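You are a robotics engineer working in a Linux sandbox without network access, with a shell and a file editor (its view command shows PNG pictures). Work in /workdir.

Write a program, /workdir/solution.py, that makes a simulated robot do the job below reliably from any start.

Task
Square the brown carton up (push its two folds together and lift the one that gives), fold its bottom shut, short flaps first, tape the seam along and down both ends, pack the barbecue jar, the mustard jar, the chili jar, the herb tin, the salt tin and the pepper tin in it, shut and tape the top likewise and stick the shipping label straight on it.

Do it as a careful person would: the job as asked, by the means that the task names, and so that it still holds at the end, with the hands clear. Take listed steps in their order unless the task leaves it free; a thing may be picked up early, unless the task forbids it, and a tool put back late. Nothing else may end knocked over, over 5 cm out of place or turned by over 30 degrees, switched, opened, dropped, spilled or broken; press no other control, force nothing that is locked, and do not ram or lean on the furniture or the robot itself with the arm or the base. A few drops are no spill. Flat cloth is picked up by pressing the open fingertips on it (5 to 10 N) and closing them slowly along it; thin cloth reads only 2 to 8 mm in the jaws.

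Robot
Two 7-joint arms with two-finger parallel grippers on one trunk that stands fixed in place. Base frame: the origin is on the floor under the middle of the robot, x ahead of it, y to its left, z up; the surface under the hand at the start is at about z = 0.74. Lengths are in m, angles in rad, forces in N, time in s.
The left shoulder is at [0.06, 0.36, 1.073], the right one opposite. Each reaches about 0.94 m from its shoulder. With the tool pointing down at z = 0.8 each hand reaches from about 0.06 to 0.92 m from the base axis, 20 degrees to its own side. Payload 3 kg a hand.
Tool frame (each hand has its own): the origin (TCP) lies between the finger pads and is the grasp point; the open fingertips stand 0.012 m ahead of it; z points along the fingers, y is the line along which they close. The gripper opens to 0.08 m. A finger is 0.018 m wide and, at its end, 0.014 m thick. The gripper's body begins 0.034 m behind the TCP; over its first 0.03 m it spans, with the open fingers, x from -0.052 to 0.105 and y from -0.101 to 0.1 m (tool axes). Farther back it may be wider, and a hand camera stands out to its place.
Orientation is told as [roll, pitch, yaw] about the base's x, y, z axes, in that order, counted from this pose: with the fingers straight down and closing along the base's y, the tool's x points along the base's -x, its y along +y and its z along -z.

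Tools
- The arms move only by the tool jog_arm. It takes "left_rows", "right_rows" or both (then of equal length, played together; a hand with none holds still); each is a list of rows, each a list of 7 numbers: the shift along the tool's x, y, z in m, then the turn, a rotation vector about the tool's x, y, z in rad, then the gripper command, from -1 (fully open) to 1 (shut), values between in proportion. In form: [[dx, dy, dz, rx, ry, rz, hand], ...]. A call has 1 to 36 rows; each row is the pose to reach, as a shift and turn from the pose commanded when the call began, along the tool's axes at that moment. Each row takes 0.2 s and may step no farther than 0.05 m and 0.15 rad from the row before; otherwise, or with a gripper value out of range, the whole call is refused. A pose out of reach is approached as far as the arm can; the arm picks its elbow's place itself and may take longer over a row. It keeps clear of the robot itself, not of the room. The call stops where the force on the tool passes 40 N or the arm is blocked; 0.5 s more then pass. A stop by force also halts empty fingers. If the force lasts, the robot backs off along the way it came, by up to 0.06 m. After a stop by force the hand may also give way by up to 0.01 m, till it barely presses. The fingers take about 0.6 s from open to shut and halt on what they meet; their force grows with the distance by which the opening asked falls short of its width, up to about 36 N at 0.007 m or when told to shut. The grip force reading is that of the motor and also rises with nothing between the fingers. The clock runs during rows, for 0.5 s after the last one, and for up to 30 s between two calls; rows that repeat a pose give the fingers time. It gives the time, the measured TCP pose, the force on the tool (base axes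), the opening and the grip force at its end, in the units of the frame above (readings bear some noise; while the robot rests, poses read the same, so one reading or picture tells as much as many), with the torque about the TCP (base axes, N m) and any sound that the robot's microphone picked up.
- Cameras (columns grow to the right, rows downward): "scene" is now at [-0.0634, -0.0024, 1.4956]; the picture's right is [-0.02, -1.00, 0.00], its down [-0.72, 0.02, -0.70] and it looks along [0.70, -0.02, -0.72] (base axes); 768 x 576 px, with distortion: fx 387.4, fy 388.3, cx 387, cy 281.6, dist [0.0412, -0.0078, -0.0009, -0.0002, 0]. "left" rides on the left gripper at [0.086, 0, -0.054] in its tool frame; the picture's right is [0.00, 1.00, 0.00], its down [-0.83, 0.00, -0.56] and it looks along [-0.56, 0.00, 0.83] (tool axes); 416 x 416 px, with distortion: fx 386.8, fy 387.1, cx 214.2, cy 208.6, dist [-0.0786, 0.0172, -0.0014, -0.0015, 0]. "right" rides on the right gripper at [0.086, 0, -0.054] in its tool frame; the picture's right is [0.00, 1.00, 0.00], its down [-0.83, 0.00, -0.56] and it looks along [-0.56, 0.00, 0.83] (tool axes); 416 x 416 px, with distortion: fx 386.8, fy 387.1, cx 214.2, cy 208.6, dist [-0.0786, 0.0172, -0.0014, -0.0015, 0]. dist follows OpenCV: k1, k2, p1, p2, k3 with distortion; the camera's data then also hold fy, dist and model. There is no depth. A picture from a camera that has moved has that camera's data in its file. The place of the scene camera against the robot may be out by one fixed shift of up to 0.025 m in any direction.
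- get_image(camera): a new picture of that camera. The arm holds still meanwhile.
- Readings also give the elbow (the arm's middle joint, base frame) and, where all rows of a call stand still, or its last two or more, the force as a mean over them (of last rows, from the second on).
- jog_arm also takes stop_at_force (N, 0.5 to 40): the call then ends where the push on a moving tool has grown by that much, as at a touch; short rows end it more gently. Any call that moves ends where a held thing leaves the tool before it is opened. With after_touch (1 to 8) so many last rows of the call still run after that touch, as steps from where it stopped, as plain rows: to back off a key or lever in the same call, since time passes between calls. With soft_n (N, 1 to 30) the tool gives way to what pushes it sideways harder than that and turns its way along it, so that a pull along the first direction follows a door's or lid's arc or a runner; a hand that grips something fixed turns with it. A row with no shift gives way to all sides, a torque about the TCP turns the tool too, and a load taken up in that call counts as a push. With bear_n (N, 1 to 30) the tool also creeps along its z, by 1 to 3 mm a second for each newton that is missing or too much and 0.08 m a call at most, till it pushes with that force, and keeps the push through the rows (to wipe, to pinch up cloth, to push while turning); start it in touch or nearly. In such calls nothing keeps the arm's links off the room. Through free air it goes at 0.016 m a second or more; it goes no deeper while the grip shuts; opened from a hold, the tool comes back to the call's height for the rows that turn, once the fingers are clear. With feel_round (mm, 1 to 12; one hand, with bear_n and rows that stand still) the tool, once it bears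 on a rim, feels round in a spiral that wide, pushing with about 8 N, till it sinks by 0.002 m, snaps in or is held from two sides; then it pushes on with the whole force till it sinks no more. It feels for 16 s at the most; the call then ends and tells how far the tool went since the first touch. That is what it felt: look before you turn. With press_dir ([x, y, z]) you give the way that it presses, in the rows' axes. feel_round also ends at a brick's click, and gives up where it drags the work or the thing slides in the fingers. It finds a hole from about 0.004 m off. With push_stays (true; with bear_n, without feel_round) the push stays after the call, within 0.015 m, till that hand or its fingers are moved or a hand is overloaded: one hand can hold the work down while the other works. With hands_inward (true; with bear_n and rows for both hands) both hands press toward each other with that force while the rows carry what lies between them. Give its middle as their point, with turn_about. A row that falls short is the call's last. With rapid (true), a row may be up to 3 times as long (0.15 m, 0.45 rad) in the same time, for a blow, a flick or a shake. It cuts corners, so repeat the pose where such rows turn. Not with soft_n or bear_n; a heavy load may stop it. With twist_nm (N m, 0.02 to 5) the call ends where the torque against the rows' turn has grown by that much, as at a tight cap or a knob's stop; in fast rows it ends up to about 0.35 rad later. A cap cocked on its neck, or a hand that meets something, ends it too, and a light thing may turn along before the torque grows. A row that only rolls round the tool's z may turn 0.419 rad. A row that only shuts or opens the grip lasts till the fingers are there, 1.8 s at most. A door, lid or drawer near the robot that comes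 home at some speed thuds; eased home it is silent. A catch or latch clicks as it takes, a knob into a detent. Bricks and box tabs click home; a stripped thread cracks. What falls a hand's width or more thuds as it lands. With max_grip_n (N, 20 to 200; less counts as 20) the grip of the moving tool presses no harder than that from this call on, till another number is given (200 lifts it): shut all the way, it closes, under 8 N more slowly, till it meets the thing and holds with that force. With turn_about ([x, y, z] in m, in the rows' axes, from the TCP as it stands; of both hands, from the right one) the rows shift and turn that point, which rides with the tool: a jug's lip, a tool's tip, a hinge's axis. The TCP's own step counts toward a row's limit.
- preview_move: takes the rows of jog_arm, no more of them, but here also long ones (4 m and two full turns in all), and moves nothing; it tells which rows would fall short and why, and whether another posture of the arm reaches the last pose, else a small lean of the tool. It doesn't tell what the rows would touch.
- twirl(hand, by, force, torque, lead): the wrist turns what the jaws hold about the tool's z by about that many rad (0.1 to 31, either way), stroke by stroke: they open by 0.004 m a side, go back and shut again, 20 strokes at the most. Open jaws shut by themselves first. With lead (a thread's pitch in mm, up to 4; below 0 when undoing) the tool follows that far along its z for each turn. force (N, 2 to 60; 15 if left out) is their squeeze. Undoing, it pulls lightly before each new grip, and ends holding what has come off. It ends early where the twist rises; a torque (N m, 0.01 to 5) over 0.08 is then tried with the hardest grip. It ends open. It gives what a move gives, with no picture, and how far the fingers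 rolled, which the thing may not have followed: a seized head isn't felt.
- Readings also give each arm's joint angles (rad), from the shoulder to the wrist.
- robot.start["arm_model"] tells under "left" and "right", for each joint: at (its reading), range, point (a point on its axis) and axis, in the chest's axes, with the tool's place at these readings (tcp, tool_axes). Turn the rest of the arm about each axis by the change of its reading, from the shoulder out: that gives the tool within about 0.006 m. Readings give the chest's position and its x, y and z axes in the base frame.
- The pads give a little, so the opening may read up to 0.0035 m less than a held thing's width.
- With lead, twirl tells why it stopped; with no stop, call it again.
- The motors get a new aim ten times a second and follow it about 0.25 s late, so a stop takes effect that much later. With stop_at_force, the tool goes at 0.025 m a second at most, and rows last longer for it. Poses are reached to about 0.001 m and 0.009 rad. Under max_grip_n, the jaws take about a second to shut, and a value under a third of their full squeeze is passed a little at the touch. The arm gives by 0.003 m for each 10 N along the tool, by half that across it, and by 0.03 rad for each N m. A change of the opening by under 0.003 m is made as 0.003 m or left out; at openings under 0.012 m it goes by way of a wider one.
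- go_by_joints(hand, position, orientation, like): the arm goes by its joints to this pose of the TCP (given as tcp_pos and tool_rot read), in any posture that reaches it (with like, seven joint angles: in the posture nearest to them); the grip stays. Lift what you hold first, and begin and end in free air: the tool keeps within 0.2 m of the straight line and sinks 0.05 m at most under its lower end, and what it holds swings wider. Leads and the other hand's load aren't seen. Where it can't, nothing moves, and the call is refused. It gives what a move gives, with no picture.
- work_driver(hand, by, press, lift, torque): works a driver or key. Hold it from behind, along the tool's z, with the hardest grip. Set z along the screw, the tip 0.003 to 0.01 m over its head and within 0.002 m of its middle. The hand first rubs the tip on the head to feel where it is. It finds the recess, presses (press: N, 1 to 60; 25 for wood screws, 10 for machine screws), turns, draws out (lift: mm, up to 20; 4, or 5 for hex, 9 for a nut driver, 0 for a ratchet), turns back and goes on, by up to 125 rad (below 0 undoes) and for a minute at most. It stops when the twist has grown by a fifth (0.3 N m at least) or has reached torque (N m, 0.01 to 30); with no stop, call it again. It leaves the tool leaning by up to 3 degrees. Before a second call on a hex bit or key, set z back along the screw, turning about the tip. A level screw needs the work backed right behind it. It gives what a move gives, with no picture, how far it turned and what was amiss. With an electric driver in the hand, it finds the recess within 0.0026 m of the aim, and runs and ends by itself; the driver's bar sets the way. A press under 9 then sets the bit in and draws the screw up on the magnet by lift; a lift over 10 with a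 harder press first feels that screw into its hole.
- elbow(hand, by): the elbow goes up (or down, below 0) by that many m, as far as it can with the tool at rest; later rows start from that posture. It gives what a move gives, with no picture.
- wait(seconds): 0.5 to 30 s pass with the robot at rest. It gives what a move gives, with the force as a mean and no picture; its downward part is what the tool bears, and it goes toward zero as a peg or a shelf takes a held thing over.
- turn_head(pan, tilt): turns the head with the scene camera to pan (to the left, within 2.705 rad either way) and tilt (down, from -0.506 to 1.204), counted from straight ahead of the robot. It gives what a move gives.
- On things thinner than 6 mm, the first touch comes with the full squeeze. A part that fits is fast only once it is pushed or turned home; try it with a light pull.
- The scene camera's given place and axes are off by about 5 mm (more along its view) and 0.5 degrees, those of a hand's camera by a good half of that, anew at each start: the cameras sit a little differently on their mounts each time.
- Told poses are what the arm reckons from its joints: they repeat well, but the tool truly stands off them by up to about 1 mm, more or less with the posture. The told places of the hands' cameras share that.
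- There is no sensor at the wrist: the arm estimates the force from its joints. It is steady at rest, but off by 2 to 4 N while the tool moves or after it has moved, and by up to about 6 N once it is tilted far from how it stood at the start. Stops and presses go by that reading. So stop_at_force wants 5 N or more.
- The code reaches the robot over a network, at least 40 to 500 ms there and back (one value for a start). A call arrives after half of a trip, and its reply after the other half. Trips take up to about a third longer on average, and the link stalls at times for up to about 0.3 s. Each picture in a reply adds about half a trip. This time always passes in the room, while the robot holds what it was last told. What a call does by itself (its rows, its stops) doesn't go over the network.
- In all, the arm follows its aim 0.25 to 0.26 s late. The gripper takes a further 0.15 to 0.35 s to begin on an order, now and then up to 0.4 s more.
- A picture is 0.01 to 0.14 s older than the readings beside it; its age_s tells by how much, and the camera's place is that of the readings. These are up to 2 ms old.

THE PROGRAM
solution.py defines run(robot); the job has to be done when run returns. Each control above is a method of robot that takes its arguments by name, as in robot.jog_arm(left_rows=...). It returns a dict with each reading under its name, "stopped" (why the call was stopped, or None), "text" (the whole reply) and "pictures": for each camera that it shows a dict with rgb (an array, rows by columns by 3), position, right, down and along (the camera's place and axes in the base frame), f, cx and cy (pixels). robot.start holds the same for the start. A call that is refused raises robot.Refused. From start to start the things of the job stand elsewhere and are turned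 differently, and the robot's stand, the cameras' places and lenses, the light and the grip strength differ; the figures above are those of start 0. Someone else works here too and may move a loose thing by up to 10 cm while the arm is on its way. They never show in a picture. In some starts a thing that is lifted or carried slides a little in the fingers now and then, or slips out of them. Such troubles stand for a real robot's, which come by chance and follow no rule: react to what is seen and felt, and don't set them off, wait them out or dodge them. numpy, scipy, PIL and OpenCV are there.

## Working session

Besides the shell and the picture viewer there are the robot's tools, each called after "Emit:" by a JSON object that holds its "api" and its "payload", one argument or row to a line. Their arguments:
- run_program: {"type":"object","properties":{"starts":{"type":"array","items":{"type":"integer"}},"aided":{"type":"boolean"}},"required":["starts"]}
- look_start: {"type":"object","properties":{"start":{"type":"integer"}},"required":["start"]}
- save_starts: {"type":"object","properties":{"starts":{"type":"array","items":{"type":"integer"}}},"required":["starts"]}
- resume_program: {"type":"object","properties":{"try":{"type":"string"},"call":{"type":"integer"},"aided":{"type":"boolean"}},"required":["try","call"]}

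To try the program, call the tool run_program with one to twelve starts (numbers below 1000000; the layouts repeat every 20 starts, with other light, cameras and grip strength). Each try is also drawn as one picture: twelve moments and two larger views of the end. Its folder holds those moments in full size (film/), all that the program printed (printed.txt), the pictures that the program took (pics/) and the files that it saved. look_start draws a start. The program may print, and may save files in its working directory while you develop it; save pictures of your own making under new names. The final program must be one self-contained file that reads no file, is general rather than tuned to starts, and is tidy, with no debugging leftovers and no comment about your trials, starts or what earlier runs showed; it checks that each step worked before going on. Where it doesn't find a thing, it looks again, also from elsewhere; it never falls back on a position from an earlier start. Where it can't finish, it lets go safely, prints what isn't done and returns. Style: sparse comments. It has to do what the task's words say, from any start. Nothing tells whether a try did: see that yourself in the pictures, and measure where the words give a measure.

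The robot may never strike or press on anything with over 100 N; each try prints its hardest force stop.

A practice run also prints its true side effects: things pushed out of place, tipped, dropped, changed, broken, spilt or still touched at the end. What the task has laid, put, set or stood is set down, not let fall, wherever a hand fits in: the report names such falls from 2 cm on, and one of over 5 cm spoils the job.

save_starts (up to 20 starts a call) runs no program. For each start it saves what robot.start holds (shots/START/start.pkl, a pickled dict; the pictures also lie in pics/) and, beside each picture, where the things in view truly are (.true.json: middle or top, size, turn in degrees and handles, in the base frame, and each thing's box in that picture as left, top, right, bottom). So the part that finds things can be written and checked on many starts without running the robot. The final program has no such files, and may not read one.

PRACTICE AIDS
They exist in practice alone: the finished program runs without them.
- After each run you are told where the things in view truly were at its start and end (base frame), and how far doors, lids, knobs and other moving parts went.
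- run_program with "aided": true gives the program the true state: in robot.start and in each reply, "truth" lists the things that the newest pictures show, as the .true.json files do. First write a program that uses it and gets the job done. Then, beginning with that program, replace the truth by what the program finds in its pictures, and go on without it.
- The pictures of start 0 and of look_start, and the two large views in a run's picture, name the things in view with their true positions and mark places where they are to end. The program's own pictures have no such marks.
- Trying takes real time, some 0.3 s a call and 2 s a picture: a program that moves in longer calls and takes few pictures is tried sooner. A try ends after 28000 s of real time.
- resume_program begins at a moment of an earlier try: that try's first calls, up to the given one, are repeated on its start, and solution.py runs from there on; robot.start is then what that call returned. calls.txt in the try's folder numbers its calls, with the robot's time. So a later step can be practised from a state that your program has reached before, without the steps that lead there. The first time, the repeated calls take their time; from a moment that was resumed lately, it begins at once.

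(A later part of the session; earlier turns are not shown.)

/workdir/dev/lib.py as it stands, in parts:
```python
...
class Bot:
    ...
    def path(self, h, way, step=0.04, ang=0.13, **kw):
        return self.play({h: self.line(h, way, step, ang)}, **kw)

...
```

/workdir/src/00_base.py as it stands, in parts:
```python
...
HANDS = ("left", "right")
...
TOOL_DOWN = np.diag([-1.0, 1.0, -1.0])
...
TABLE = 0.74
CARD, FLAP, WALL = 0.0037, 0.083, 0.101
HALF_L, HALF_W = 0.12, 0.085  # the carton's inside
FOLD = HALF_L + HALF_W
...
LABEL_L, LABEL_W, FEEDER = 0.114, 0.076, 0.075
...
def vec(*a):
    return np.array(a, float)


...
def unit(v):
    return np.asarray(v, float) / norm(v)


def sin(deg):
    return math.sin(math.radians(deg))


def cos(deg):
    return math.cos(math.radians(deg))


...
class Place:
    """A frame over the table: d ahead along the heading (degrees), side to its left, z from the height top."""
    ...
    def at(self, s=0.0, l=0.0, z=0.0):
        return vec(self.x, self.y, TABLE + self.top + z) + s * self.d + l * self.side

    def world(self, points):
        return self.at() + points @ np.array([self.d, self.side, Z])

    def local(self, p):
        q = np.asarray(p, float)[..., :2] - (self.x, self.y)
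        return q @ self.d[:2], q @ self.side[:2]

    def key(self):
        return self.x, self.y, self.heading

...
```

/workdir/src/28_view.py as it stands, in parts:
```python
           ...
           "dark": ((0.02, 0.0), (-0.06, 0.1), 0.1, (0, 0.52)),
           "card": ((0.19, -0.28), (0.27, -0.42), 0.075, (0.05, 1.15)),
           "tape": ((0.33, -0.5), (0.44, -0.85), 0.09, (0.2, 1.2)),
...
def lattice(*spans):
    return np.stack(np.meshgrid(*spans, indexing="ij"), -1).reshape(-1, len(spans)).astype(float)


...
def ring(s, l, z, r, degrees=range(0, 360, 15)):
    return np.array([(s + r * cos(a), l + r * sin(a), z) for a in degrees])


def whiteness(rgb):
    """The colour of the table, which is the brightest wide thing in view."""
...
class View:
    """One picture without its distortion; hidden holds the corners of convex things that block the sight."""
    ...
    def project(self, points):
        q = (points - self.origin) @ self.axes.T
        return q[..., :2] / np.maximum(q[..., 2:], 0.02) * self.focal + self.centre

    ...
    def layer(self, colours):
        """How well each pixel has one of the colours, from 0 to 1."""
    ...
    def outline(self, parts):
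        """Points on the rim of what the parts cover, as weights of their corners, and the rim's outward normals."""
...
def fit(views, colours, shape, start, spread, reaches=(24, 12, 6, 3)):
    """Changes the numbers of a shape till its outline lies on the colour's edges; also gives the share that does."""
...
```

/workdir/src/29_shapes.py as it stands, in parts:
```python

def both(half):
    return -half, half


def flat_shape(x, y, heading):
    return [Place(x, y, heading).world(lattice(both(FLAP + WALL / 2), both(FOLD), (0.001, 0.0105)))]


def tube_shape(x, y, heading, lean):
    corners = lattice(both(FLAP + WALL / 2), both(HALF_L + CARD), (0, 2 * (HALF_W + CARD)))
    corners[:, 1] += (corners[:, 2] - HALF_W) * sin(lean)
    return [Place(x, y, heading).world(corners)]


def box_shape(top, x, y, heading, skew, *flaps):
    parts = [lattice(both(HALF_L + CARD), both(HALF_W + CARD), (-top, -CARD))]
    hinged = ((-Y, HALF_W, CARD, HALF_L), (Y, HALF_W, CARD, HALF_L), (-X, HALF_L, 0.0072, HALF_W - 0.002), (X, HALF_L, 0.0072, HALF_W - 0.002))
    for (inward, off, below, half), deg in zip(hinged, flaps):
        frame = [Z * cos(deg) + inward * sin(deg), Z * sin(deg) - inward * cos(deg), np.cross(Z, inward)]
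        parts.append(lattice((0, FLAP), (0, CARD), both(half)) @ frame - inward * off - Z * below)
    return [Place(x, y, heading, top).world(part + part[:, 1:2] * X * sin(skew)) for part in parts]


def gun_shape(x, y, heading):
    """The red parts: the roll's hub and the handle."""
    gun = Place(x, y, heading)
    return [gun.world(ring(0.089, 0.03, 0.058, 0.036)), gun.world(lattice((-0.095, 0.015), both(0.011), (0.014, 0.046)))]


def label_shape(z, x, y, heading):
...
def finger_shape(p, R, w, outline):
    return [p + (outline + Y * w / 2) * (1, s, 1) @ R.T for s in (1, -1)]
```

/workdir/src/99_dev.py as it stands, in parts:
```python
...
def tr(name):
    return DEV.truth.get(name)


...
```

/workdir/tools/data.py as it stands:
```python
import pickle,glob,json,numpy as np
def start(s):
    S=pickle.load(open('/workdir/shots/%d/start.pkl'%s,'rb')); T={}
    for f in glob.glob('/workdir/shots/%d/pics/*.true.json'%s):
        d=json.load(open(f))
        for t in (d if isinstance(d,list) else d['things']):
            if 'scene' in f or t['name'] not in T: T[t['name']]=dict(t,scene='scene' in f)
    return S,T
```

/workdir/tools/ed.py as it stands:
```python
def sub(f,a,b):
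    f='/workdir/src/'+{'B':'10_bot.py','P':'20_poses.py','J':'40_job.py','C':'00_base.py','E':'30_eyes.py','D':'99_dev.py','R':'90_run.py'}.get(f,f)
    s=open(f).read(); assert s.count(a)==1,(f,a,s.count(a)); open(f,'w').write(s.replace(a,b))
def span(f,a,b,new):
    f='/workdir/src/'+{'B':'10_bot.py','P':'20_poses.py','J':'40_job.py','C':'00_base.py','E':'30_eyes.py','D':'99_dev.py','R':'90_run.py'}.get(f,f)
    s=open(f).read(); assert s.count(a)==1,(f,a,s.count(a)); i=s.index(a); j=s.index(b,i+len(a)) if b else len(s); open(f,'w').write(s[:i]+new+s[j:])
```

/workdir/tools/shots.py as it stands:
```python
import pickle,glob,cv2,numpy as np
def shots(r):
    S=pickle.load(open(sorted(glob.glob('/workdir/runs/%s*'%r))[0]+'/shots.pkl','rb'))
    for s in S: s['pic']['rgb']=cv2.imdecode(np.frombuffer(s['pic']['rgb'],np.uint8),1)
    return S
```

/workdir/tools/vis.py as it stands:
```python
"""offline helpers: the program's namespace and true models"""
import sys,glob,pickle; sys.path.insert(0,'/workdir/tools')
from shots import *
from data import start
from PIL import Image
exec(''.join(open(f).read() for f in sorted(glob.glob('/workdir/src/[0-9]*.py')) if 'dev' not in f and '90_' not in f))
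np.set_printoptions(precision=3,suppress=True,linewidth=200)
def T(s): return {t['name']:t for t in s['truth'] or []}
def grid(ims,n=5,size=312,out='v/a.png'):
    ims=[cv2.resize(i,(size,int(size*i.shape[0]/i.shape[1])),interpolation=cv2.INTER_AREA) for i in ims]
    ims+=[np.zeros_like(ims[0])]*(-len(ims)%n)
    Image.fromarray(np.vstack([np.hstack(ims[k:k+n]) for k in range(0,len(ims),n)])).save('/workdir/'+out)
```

View /workdir/v/a.png

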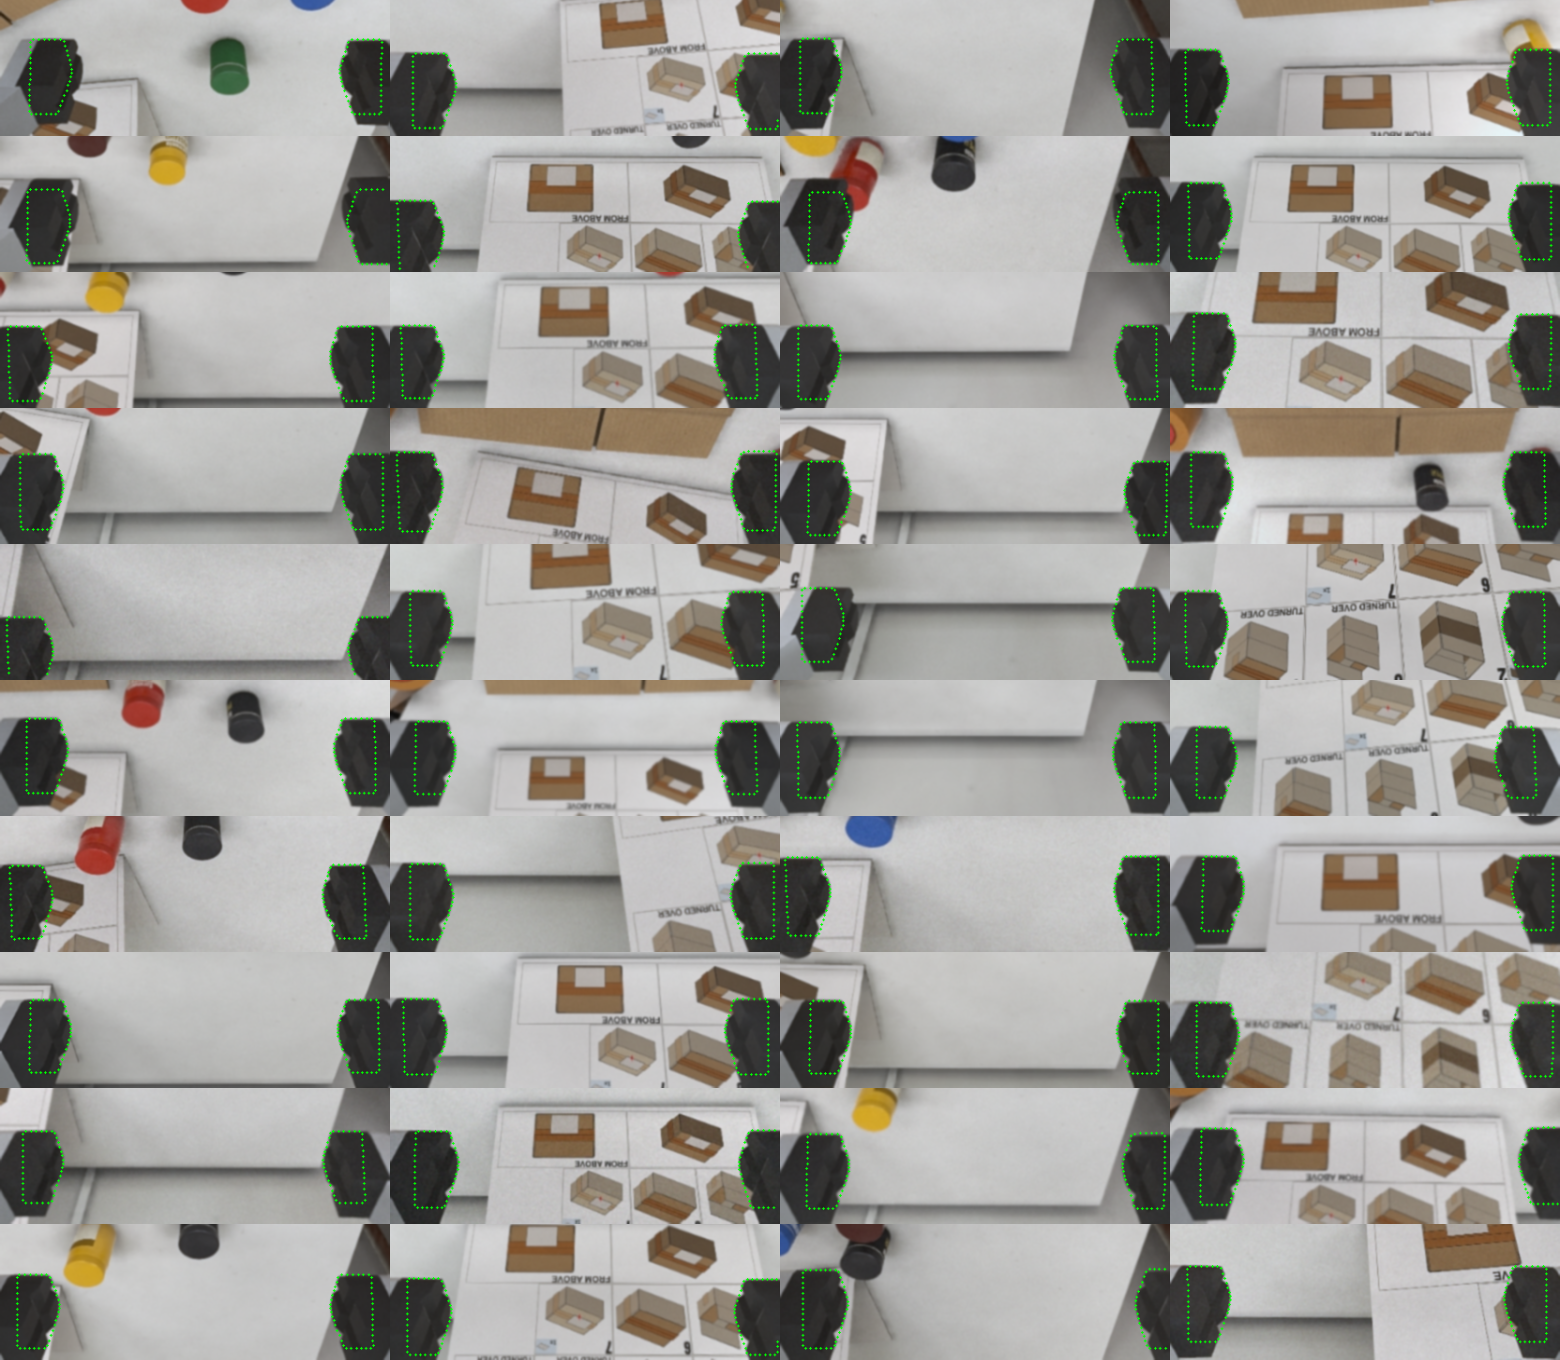

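```bash
cd /workdir && python3 - <<'E'
import sys; sys.path.insert(0,'/workdir/tools')
from ed import *
sub('28_view.py','"card": ((0.19, -0.28), (0.27, -0.42), 0.075','"card": ((0.16, -0.23), (0.27, -0.42), 0.075')
sub('29_shapes.py','''

def both(half):''','''

PAD_OUTLINE = np.array([(8, 30, 11), (8, -0.5, 11), (0, -0.6, 11), (-4.2, -0.5, 11), (-7.8, 0.3, 11), (-14.3, 2.8, 11),
                        (-29, 9.1, 11), (-29, 40, 11)]) / 1000  # as the hand's camera sees it


def both(half):''')
E
cat >> tools/vis.py <<'E'
from functools import partial
FING=lattice(both(.012),(-.001,.03),(-.03,.013))
def pose(g,h):
    rd=g['read']; return np.array(rd[h+'_tcp_pos']),Rotation.from_euler("xyz", rd[h+"_tool_rot"]).as_matrix()@TOOL_DOWN,rd[h+'_grip_width']
def calib(S):
    W={};SH={h:[] for h in HANDS}
    for g in S:
        h=g['cam']; W.setdefault(h,whiteness(g['pic']['rgb']))
        if h!='scene' and pose(g,h)[2]>0.074:
            v=View(g['pic'],W[h],np.zeros(3)); parts=finger_shape(*pose(g,h),PAD_OUTLINE)
            q,sh=fit([v],'dark',lambda *t:[p-np.array(t)@v.axes for p in parts],(0,0,0),(.004,.004,.006)); SH[h].append([*q,sh])
    return W,{h:np.array(a) for h,a in SH.items()}
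def draw(v,P,col='card, tape'):
    im=(np.clip(v.rgb*200,0,255)).astype(np.uint8); im[...,2]=np.maximum(im[...,2]*.6,v.layer(col)*160); im[v.seen==0]//=2
    mix,n=v.outline(P)
    for p in mix@v.project(np.vstack(P)): cv2.circle(im,tuple(int(a) for a in p.round()),1,(0,255,0),-1)
    return im
RUNS=['053_start0','053_start4','053_start6','053_start9','047_start11']
E
cat > /tmp/m.py <<'E'
import sys,time; sys.path.insert(0,'tools')
from vis import *
for r in RUNS:
    S=shots(r); W,SH=calib(S); C={}
    for h in HANDS:
        a=SH[h]; g=a[a[:,3]>=np.median(a[:,3])]; C[h]=np.median(g[:,:3],0); print(r,h,'shift',C[h]*1000,'sd',g[:,:3].std(0)*1000,'all sd',a[:,:3].std(0)*1000,'share',np.percentile(a[:,3],[0,50,100]),end=' ')
        E=[]
        for s in S:
            t=T(s)
            if s['cam']!=h or s.get('what')!='box' or 'brown carton inside' not in t or s['step'].startswith('stand'): continue
            i=t['brown carton inside']; key,top,fl=s['guess']; tr=np.r_[i['top'][:2],(i['yaw']-key[2]+90)%180-90+key[2]]; e=[]
            for sh in (np.zeros(3),C[h]):
                v=View(s['pic'],W[h],sh,finger_shape(*pose(s,h),FING)); q,share=fit([v],'card, tape',partial(box_shape,top),(*key,0,*fl),(.03,.03,8,2,15,15,15,15))
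                e+=[*np.array(Place(*tr).local(q[:2]))*1000,q[2]-tr[2],share]
            E.append(e)
        print('\n    raw',np.mean(E,0)[:4].round(2),'cal',np.mean(E,0)[4:].round(2),'sd',np.std(E,0)[4:].round(2))
E
python3 /tmp/m.py | cut -c1-250
```

```text
053_start0 left shift [-3.717  0.019 -6.571] sd [0.162 0.237 0.246] all sd [0.321 0.379 0.822] share [0.382 0.568 0.62 ] 
    raw [ 3.08 -3.28  0.15  0.65] cal [ 0.19 -0.55 -0.07  0.79] sd [1.33 0.82 0.26 0.07]
053_start0 right shift [-0.895 -0.925  3.022] sd [0.293 0.329 0.188] all sd [0.301 0.324 0.394] share [0.281 0.516 0.646] 
    raw [-1.29  0.89 -0.15  0.88] cal [ 0.58  0.53 -0.2   0.81] sd [1.49 0.53 0.21 0.05]
053_start4 left shift [ 2.745 -2.029  1.395] sd [0.185 0.224 0.2  ] all sd [0.233 0.223 0.209] share [0.507 0.641 0.688] 
    raw [-3.55 -1.64  0.42  0.86] cal [-1.17 -0.21  0.42  0.76] sd [1.33 1.25 0.27 0.06]
053_start4 right shift [ 2.894 -2.551 -0.697] sd [0.319 0.337 0.279] all sd [0.447 0.34  0.629] share [0.234 0.53  0.646] 
    raw [2.66 4.17 0.71 0.88] cal [0.12 1.06 0.69 0.83] sd [1.21 0.54 0.17 0.05]
053_start6 left shift [-0.691  0.28   1.114] sd [0.241 0.394 0.276] all sd [0.254 0.325 0.308] share [0.571 0.632 0.662] 
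    raw [-0.38 -0.77  0.14  0.86] cal [-0.73 -1.38  0.14  0.82] sd [1.29 0.77 0.24 0.05]
053_start6 right shift [1.121 2.312 6.269] sd [0.285 0.348 0.269] all sd [0.8   0.619 1.59 ] share [0.197 0.508 0.639] 
    raw [-0.74 -3.07 -0.32  0.85] cal [-1.17  0.16 -0.34  0.79] sd [1.39 1.25 0.21 0.06]
053_start9 left shift [-1.945 -1.648 -8.254] sd [0.197 0.224 0.268] all sd [0.19  0.257 0.288] share [0.449 0.545 0.589] 
    raw [ 0.44 -2.58  0.03  0.63] cal [-1.35  0.13 -0.04  0.77] sd [1.29 1.21 0.25 0.07]
053_start9 right shift [ 1.66  -0.297  0.859] sd [0.508 0.321 0.19 ] all sd [0.485 0.339 0.716] share [0.299 0.44  0.687] 
    raw [ 1.2  -0.19 -0.    0.84] cal [-0.28 -0.33  0.02  0.8 ] sd [1.43 0.55 0.25 0.05]
047_start11 left shift [ 1.859  1.059 -0.242] sd [0.045 0.439 0.241] all sd [0.235 0.337 0.194] share [0.559 0.606 0.647] 
    raw [-1.09 -0.5  -0.37  0.72] cal [ 0.6  -1.35 -0.23  0.73] sd [0.07 1.8  0.07 0.08]
047_start11 right shift [ 1.21  -3.038 -6.138] sd [0.796 0.679 1.648] all sd [1.17  0.908 2.255] share [0.333 0.343 0.529] 
    raw [-2.94  6.04 -0.42  0.66] cal [-3.86  1.39 -0.41  0.72] sd [1.29 0.77 0.12 0.07]
```

```bash
cd /workdir && cat >> tools/vis.py <<'E'
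def groups(r):
    S=shots(r); W,SH=calib(S); C={h:np.median(a[a[:,3]>=np.median(a[:,3]),:3],0) for h,a in SH.items()}; k=0
    while k<len(S):
        s=S[k]; grp=[s]
        if k+1<len(S) and S[k+1].get('what')==s.get('what') and S[k+1]['call']==s['call']+1: grp.append(S[k+1])
        k+=len(grp); t={}
        for g in grp: t.update(T(g))
        if s['cam']=='scene' or 'what' not in s: continue
        yield s,t,[View(g['pic'],W[g['cam']],C[g['cam']],finger_shape(*pose(g,g['cam']),FING)) for g in grp]
E
cat > /tmp/m.py <<'E'
import sys,time; sys.path.insert(0,'tools')
from vis import *
from collections import defaultdict
def bs(top,x,y,heading,skew,f0,f1,f2,f3,dl,dw,df,dhl,dhs,dz,dall):
    parts=[lattice(both(HALF_L+CARD+dl),both(HALF_W+CARD+dw),(-top,-CARD+dz))]
    hinged=((-Y,HALF_W+dw,CARD-dz,HALF_L+dhl),(Y,HALF_W+dw,CARD-dz,HALF_L+dhl),(-X,HALF_L+dl,0.0072-dz,HALF_W-.002+dhs),(X,HALF_L+dl,0.0072-dz,HALF_W-.002+dhs))
    for (inward,off,below,half),deg in zip(hinged,(f0,f1,f2,f3)):
        frame=[Z*cos(deg)+inward*sin(deg),Z*sin(deg)-inward*cos(deg),np.cross(Z,inward)]
        parts.append(lattice((0,FLAP+df),(0,CARD),both(half))@frame-inward*off-Z*below)
    return [Place(x,y,heading,top).world(p+p[:,1:2]*X*sin(skew))+Z*dall for p in parts]
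D=defaultdict(list)
for r in RUNS[:4]:
    for s,t,V in groups(r):
        w=s['what']
        if w=='box' and len(V)==2 and not s['step'].startswith('stand'):
            key,top,fl=s['guess']; q,sh=fit(V,'card, tape',partial(box_shape,top),(*key,0,*fl),(.03,.03,8,2,15,15,15,15))
            q2,sh2=fit(V,'card, tape',partial(bs,top),(*q,0,0,0,0,0,0,0),(.03,.03,8,2,5,5,5,5)+(.003,)*7,(6,3,3)); D['box %.2f %s'%(top,fl[0])].append([*q2[8:]*1000,sh,sh2,*q[4:]])
        if w=='flat':
            q,sh=fit(V,'card',lambda x,y,h,a,b,z:[Place(x,y,h).world(lattice(both(.1335+a),both(FOLD+b),(0.001,.0105+z)))],(*s['guess'],0,0,0),(.03,.03,8,.003,.003,.003))
            i=t['brown carton inside']; h=i['yaw']+90; tr=Place(*Place(*i['top'][:2],h).at(.045,-.085)[:2],h); D['flat'].append([*np.array(tr.local(q[:2]))*1000,q[2]-h,*q[3:]*1000,sh])
        if w=='tube':
            q,sh=fit(V,'card',tube_shape,(*s['guess'],0),(.03,.03,8,8)); i=t['brown carton inside']; h=i['yaw']+90; tr=Place(*Place(*i['top'][:2],h).at(.045)[:2],h)
            D['tube'].append([*np.array(tr.local(q[:2]))*1000,q[2]-h,q[3],sh])
        if w=='item':
            n=s['guess'][0]; c=t[n]['centre']; z=t[n]['foot_top_z'][1]-TABLE
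            q,sh=fit(V,n,lambda x,y,r:[ring(x,y,TABLE+z,r)],(*c[:2],.025),(.01,.01,.004),(6,3)); d=unit(vec(*c[:2],0)-V[0].origin*(1,1,0))
            q2,sh2=fit(V,n,lambda x,y:[ring(x,y,TABLE+z,.025)],c[:2],(.01,.01),(6,3))
            D[n+(' in' if s['guess'][2] else '')].append([(q[:2]-c[:2])@d[:2]*1000,np.cross(d,np.r_[q[:2]-c[:2],0])[2]*1000,q[2]*1000,sh,(q2-c[:2])@d[:2]*1000,z*1000])
        if w=='gun' and s['guess'] and 'red tape gun' in t:
            g=t['red tape gun']; tr=Place(*Place(*g['handles'][0][:2],g['yaw']).at(.04)[:2],g['yaw'])
            q,sh=fit(V,'red',lambda a,b,r,l,e,w:[tr.world(ring(a,b,.058,r)),tr.world(lattice((-.095,e),np.array(both(w))+l,(.014,.046)))],(.089,.03,.036,0,.015,.011),(.005,)*6,(24,12,6,3)); D['gun'].append([*q*1000,sh])
        if w=='label':
            g=t['shipping label']; tr=Place(*g['centre'][:2],g['yaw']+90); q,sh=fit(V,'white',partial(label_shape,FEEDER),tr.key(),(.01,.01,5),(6,3)); D['label'].append([*np.array(tr.local(q[:2]))*1000,q[2]-tr.heading,sh])
for k,d in sorted(D.items()): print('%-16s'%k,len(d),np.mean(d,0).round(1),'sd',np.std(d,0).round(1)[:7])
E
python3 /tmp/m.py | cut -c1-250
```

```text
barbecue jar     6 [-1.4 -0.3 24.4  0.8 -2.1 74. ] sd [0.4 0.6 0.1 0.1 0.5 0. ]
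barbecue jar in  4 [-0.7 -0.4 24.   1.  -0.1 81. ] sd [0.6 0.4 0.1 0.  0.8 0. ]
box 0.11 -58     12 [ -1.4  -0.1   4.9  -2.4  -0.5  -0.1  -0.1   0.7   1.  -60.8 -63.1 -26.4 -20.6] sd [0.2 0.3 0.5 0.2 0.4 0.4 0.4]
box 0.11 0       4 [-1.3 -0.9  3.5 -0.6  0.5  1.9 -2.8  0.8  0.9 -3.9 -3.7 -1.7 -0.3] sd [0.2 0.2 0.7 0.8 0.6 0.9 0.9]
box 0.11 48      4 [-2.1 -0.1  1.  -2.6  0.   2.  -1.1  0.7  1.  42.5 43.6 90.  90. ] sd [0.2 0.1 0.1 0.1 0.  0.2 0.6]
box 0.11 90      6 [-1.9 -0.4  0.2  0.   0.   1.8 -1.5  0.8  0.9 87.6 87.5 90.  90. ] sd [0.2 0.1 0.1 0.3 0.  0.2 0.7]
box 0.19 -58     4 [ -2.    0.6   3.5  -2.8   0.1   1.3  -0.1   0.7   1.  -61.9 -62.   52.   61.3] sd [0.4 0.2 0.6 0.2 0.1 0.2 0.8]
box 0.19 48      4 [-2.3 -0.2  0.8 -2.6  0.   2.2 -1.4  0.7  0.9 44.2 42.7 90.  90. ] sd [0.1 0.4 0.2 0.1 0.  0.3 0.3]
box 0.19 90      4 [-2.  -0.6  0.4 -0.2  0.   1.2 -0.9  0.7  0.9 87.3 96.  90.  90. ] sd [0.2 0.2 0.4 0.2 0.  0.5 0.7]
chili jar        8 [-1.8 -0.2 24.4  1.  -2.3 74. ] sd [0.3 0.5 0.1 0.1 0.6 0. ]
chili jar in     4 [-1.  -0.5 24.   1.  -0.7 78. ] sd [0.6 0.6 0.1 0.  1.2 0. ]
flat             8 [-1.1 -0.8  0.2  2.9 -2.5  1.3  0.8] sd [1.  0.9 0.3 0.5 1.1 0.7 0. ]
herb tin         7 [-1.9 -0.5 24.9  0.7 -2.  58. ] sd [0.5 0.7 0.1 0.  0.5 0. ]
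herb tin in      4 [-1.  -0.8 24.3  1.  -0.9 65. ] sd [0.2 0.7 0.1 0.  0.3 0. ]
label            3 [-0.1 -0.6  0.2  0.7] sd [0.4 0.4 0.1 0. ]
mustard jar      8 [-1.5 -0.2 24.4  1.  -1.  74. ] sd [0.6 0.3 0.1 0.  0.6 0. ]
mustard jar in   4 [-1.4  0.3 24.1  0.9 -2.4 81. ] sd [0.4 0.4 0.  0.  0.5 0. ]
pepper tin       5 [-1.9  0.1 24.8  0.8 -2.  58. ] sd [0.4 0.8 0.  0.1 0.4 0. ]
pepper tin in    4 [-1.1  0.1 24.5  0.9 -1.6 61. ] sd [0.4 0.4 0.4 0.1 0.5 0. ]
salt tin         6 [-1.7 -0.2 24.9  0.8 -1.8 58. ] sd [0.5 0.4 0.  0.  0.5 0. ]
salt tin in      4 [-2.   0.2 24.7  0.9 -2.3 65. ] sd [0.2 0.5 0.  0.  0.2 0. ]
tube             4 [-0.3 -2.6  0.  -1.5  0.5] sd [0.9 0.9 0.7 0.7 0. ]
```

```bash
cd /workdir && python3 - <<'E'
import sys; sys.path.insert(0,'/workdir/tools')
from ed import *
span('29_shapes.py','def flat_shape','def gun_shape','''def flat_shape(x, y, heading):
    return [Place(x, y, heading).world(lattice(both(0.1362), both(FOLD - 0.002), (0.001, 0.0115)))]


def walls(*along):
    """Corners of the four walls, which meet at their inner faces."""
    return np.vstack([lattice(both(HALF_L + a), both(HALF_W + CARD - a), along) for a in (0, CARD)])


def tube_shape(x, y, heading, lean):
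    l, z, s = walls(*both(0.1362)).T
    return [Place(x, y, heading).world(np.c_[s, l + z * sin(lean), z + HALF_W + CARD])]


def box_shape(top, x, y, heading, skew, *flaps):
    """The flaps are the left and the right long one, then the far and the near short one."""
    parts = [walls(-top, -0.003)]
    long, short = (HALF_W, 0.002, HALF_L - 0.0025), (HALF_L, 0.0062, HALF_W - 0.0025)
    for inward, (off, below, half), deg in zip((-Y, Y, -X, X), (long, long, short, short), flaps):
        frame = [Z * cos(deg) + inward * sin(deg), Z * sin(deg) - inward * cos(deg), np.cross(Z, inward)]
        parts.append(lattice((0, 0.0857), both(CARD / 2), both(half)) @ frame - inward * (off + CARD / 2) - Z * below)
    return [Place(x, y, heading, top).world(part + part[:, 1:2] * X * sin(skew)) for part in parts]


''')
E
cat > /tmp/m.py <<'E'
import sys,time; sys.path.insert(0,'tools')
from vis import *
from collections import defaultdict
D=defaultdict(list); ims=[]
for r in RUNS[:4]:
    for s,t,V in groups(r):
        w=s['what']
        if w=='box' and not s['step'].startswith('stand'):
            key,top,fl=s['guess']; q,sh=fit(V,'card, tape',partial(box_shape,top),(*key,0,*fl),(.03,.03,8,2,15,15,15,15))
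            i=t['brown carton inside']; tr=Place(*i['top'][:2],(i['yaw']-key[2]+90)%180-90+key[2])
            D['box%d %.2f %s'%(len(V),top,fl[::2])].append([*np.array(tr.local(q[:2]))*1000,q[2]-tr.heading,sh,*q[3:]])
            for v in V:
                q2,sh2=fit([v],'card, tape',lambda a,b,c,h,*f:[p-vec(a,b,c)@v.axes for p in box_shape(top,tr.x,tr.y,h,*f)],(0,0,0,*q[2:]),(.003,.003,.003,2,1,3,3,3,3),(6,3)); D['cam'].append([*q2[:3]*1000,sh2])
            if len(V)==2 and sh<.8: ims.append(draw(V[0],box_shape(top,*q)))
        if w=='tube':
            q,sh=fit(V,'card',tube_shape,(*s['guess'],0),(.03,.03,8,8)); i=t['brown carton inside']; h=i['yaw']+90; tr=Place(*Place(*i['top'][:2],h).at(.045)[:2],h)
            D['tube'].append([*np.array(tr.local(q[:2]))*1000,q[2]-h,q[3],sh]); ims.append(draw(V[0],tube_shape(*q)))
        if w=='gun' and s['guess']:
            tr=Place(*s['guess']); q,sh=fit(V,'red',gun_shape,tr.key(),(.01,.01,5)); tr=Place(*q)
            q,sh=fit(V,'red',lambda a,b,r,l,e,w:[tr.world(ring(a,b,.058,r)),tr.world(lattice((-.095,e),np.array(both(w))+l,(.014,.046)))],(.089,.03,.036,0,.015,.011),(.005,)*6,(24,12,6,3)); D['gun'].append([*q*1000,sh])
            if len(D['gun'])<3: ims.append(draw(V[0],gun_shape(*tr.key()),'red')); print(s['guess'],tr.key(),[k for k in t])
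for k,d in sorted(D.items()): print('%-22s'%k,len(d),np.mean(d,0).round(1),'sd',np.std(d,0).round(1))
grid(ims[:15])
E
python3 /tmp/m.py | cut -c1-250
```

```text
(0.521, -0.328, 0.0) (0.520255959511383, -0.3270938613933741, -2.046553601468433) ['brown carton', 'barbecue jar', 'brown carton inside', 'mustard jar', 'chili jar', 'herb tin', 'salt tin', 'pepper tin', 'shipping label', 'brown carton right bottom f
(0.521, -0.328, 0.0) (0.521016724119026, -0.32757804237626864, -2.3441805445098436) ['brown carton', 'barbecue jar', 'brown carton inside', 'mustard jar', 'chili jar', 'herb tin', 'salt tin', 'pepper tin', 'shipping label', 'brown carton left top fla
box1 0.11 (-58, -65)   24 [ -0.2  -0.2  -0.1   1.   -0.2 -61.2 -59.9 -65.7 -65.8] sd [0.9 0.5 0.3 0.  0.1 0.5 0.1 1.  2.2]
box1 0.11 (90, 90)     4 [ -1.2   0.    0.1   0.8  -1.  110.1  90.   86.   90.5] sd [1.4 0.7 0.6 0.  0.3 7.7 0.  0.3 0.8]
box1 0.19 (90, 90)     4 [-1.5  0.7 -0.2  0.8 -0.8 96.6 90.  86.6 90.7] sd [1.  0.6 0.3 0.  0.4 3.3 0.  0.6 0.6]
box2 0.11 (-58, -65)   8 [ -0.   -0.1   0.    0.9  -0.  -61.1 -60.2 -69.3 -68.1] sd [0.4 0.5 0.2 0.  0.  0.6 0.4 1.7 3.5]
box2 0.11 (-58, 60)    4 [ -0.4   0.    0.1   0.8  -0.1 -61.1 -60.   65.2  63.8] sd [0.5 0.8 0.2 0.  0.1 0.8 0.4 3.9 5. ]
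box2 0.11 (0, 0)       4 [-0.2 -0.   0.3  0.9 -0.1  1.8  2.2  0.2  0. ] sd [0.4 0.4 0.3 0.  0.2 0.3 0.9 0.1 0.3]
box2 0.11 (48, 90)     4 [-0.1  0.1  0.1  0.9 -0.2 43.3 44.4 88.2 86.8] sd [0.5 0.4 0.4 0.  0.3 0.5 0.6 2.1 2.9]
box2 0.11 (90, 90)     6 [ -0.1   0.1   0.1   0.9  -0.1 122.4 119.3  91.1  85.5] sd [ 0.3  0.7  0.4  0.   0.3  3.8 11.3  4.4  1.4]
box2 0.19 (-58, 60)    4 [ -1.7   0.2   0.1   0.8   0.6 -60.7 -61.   68.2  70. ] sd [0.5 0.8 0.4 0.  0.1 0.6 0.7 6.1 5.4]
box2 0.19 (48, 90)     4 [-1.4  0.7  0.2  0.9  0.8 44.6 43.7 86.4 89.5] sd [0.8 0.5 0.1 0.  0.3 0.7 0.5 1.8 1.1]
box2 0.19 (90, 90)     4 [ -0.6  -0.3  -0.2   0.8   0.  125.1 113.1  89.3  87.4] sd [0.7 1.  0.6 0.  0.3 2.9 6.8 4.3 2.9]
cam                    108 [-0.1  0.6 -1.3  0.9] sd [1.  0.7 0.9 0.1]
gun                    10 [88.3 29.9 35.3 -0.  15.  10.4  0.9] sd [0.7 0.4 0.3 0.1 0.  0.  0. ]
tube                   4 [-0.7 -3.4  0.  -2.1  0.7] sd [0.5 2.4 0.3 1.6 0. ]
```

View /workdir/v/a.png

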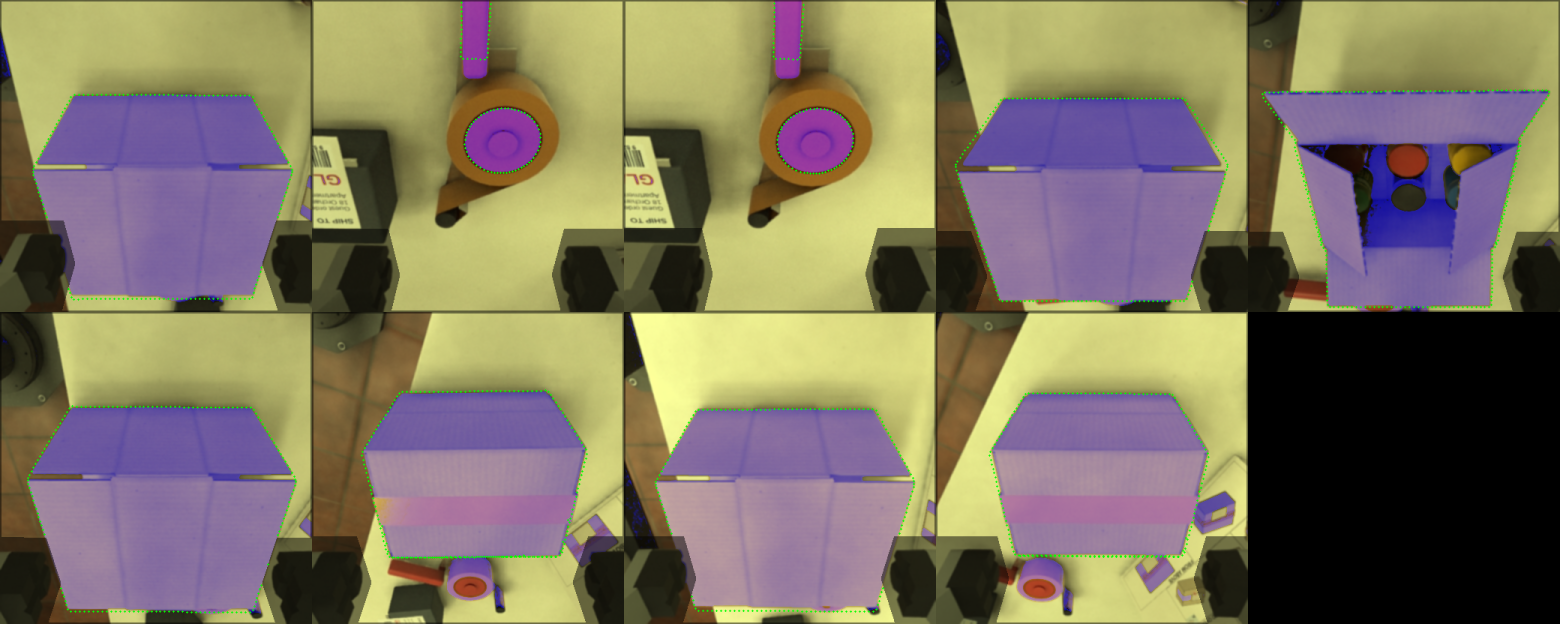

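```bash
cd /workdir && cat > /tmp/m.py <<'E'
import sys,time; sys.path.insert(0,'tools')
from vis import *
A=np.array([[0,1,0],[-.827,0,-.563],[-.563,0,.827]])
print('pad += ',vec(0,0.6,-1.3)@A)
for r in RUNS:
    first=True
    for s,t,V in groups(r):
        if s['what']=='gun' and s['guess']:
            tr=Place(*s['guess'])
            def sh_(x,y,h,a,b,r,w): 
                g=Place(x,y,h); return [g.world(ring(a,b,.058,r)),g.world(lattice((-.095,.032),both(w),(.014,.046)))]
            q,sh=fit(V,'red',sh_,(*tr.key(),.089,.03,.0353,.011),(.01,.01,5,.005,.005,.002,.002)); print(r,'red tape gun' in t,np.array(tr.local(q[:2]))*1000,(q[2]-tr.heading).round(1),q[3:]*1000,round(sh,2))
E
python3 /tmp/m.py | cut -c1-250
```

```text
pad +=  [ 0.236  0.    -1.413]
053_start0 False [-1.243  1.319] 0.1 [89.839 26.221 35.278 10.341] 0.98
053_start0 False [-0.493  0.786] -0.0 [89.799 26.02  35.239 10.329] 0.99
053_start4 False [-4.157 -1.241] 0.6 [89.906 26.024 35.096 10.289] 1.0
053_start4 False [-1.553 -0.625] 0.2 [89.743 25.993 35.088 10.301] 1.0
053_start6 False [-2.024  0.684] -0.1 [89.611 26.346 35.166 10.379] 1.0
053_start6 False [-1.681 -0.206] 0.2 [89.681 26.315 35.197 10.311] 0.99
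053_start6 False [ 0.825 -0.856] 0.3 [89.58  26.083 35.187 10.356] 0.98
053_start6 False [-0.438 -0.105] 0.2 [90.17  26.098 35.236 10.346] 1.0
053_start9 False [-2.213 -1.12 ] 0.4 [89.47  25.919 35.155 10.434] 0.98
053_start9 False [-0.488 -1.055] 0.6 [89.662 26.047 35.126 10.388] 1.0
047_start11 False [-5.789  0.558] 0.1 [89.266 26.074 34.986 10.395] 0.97
```

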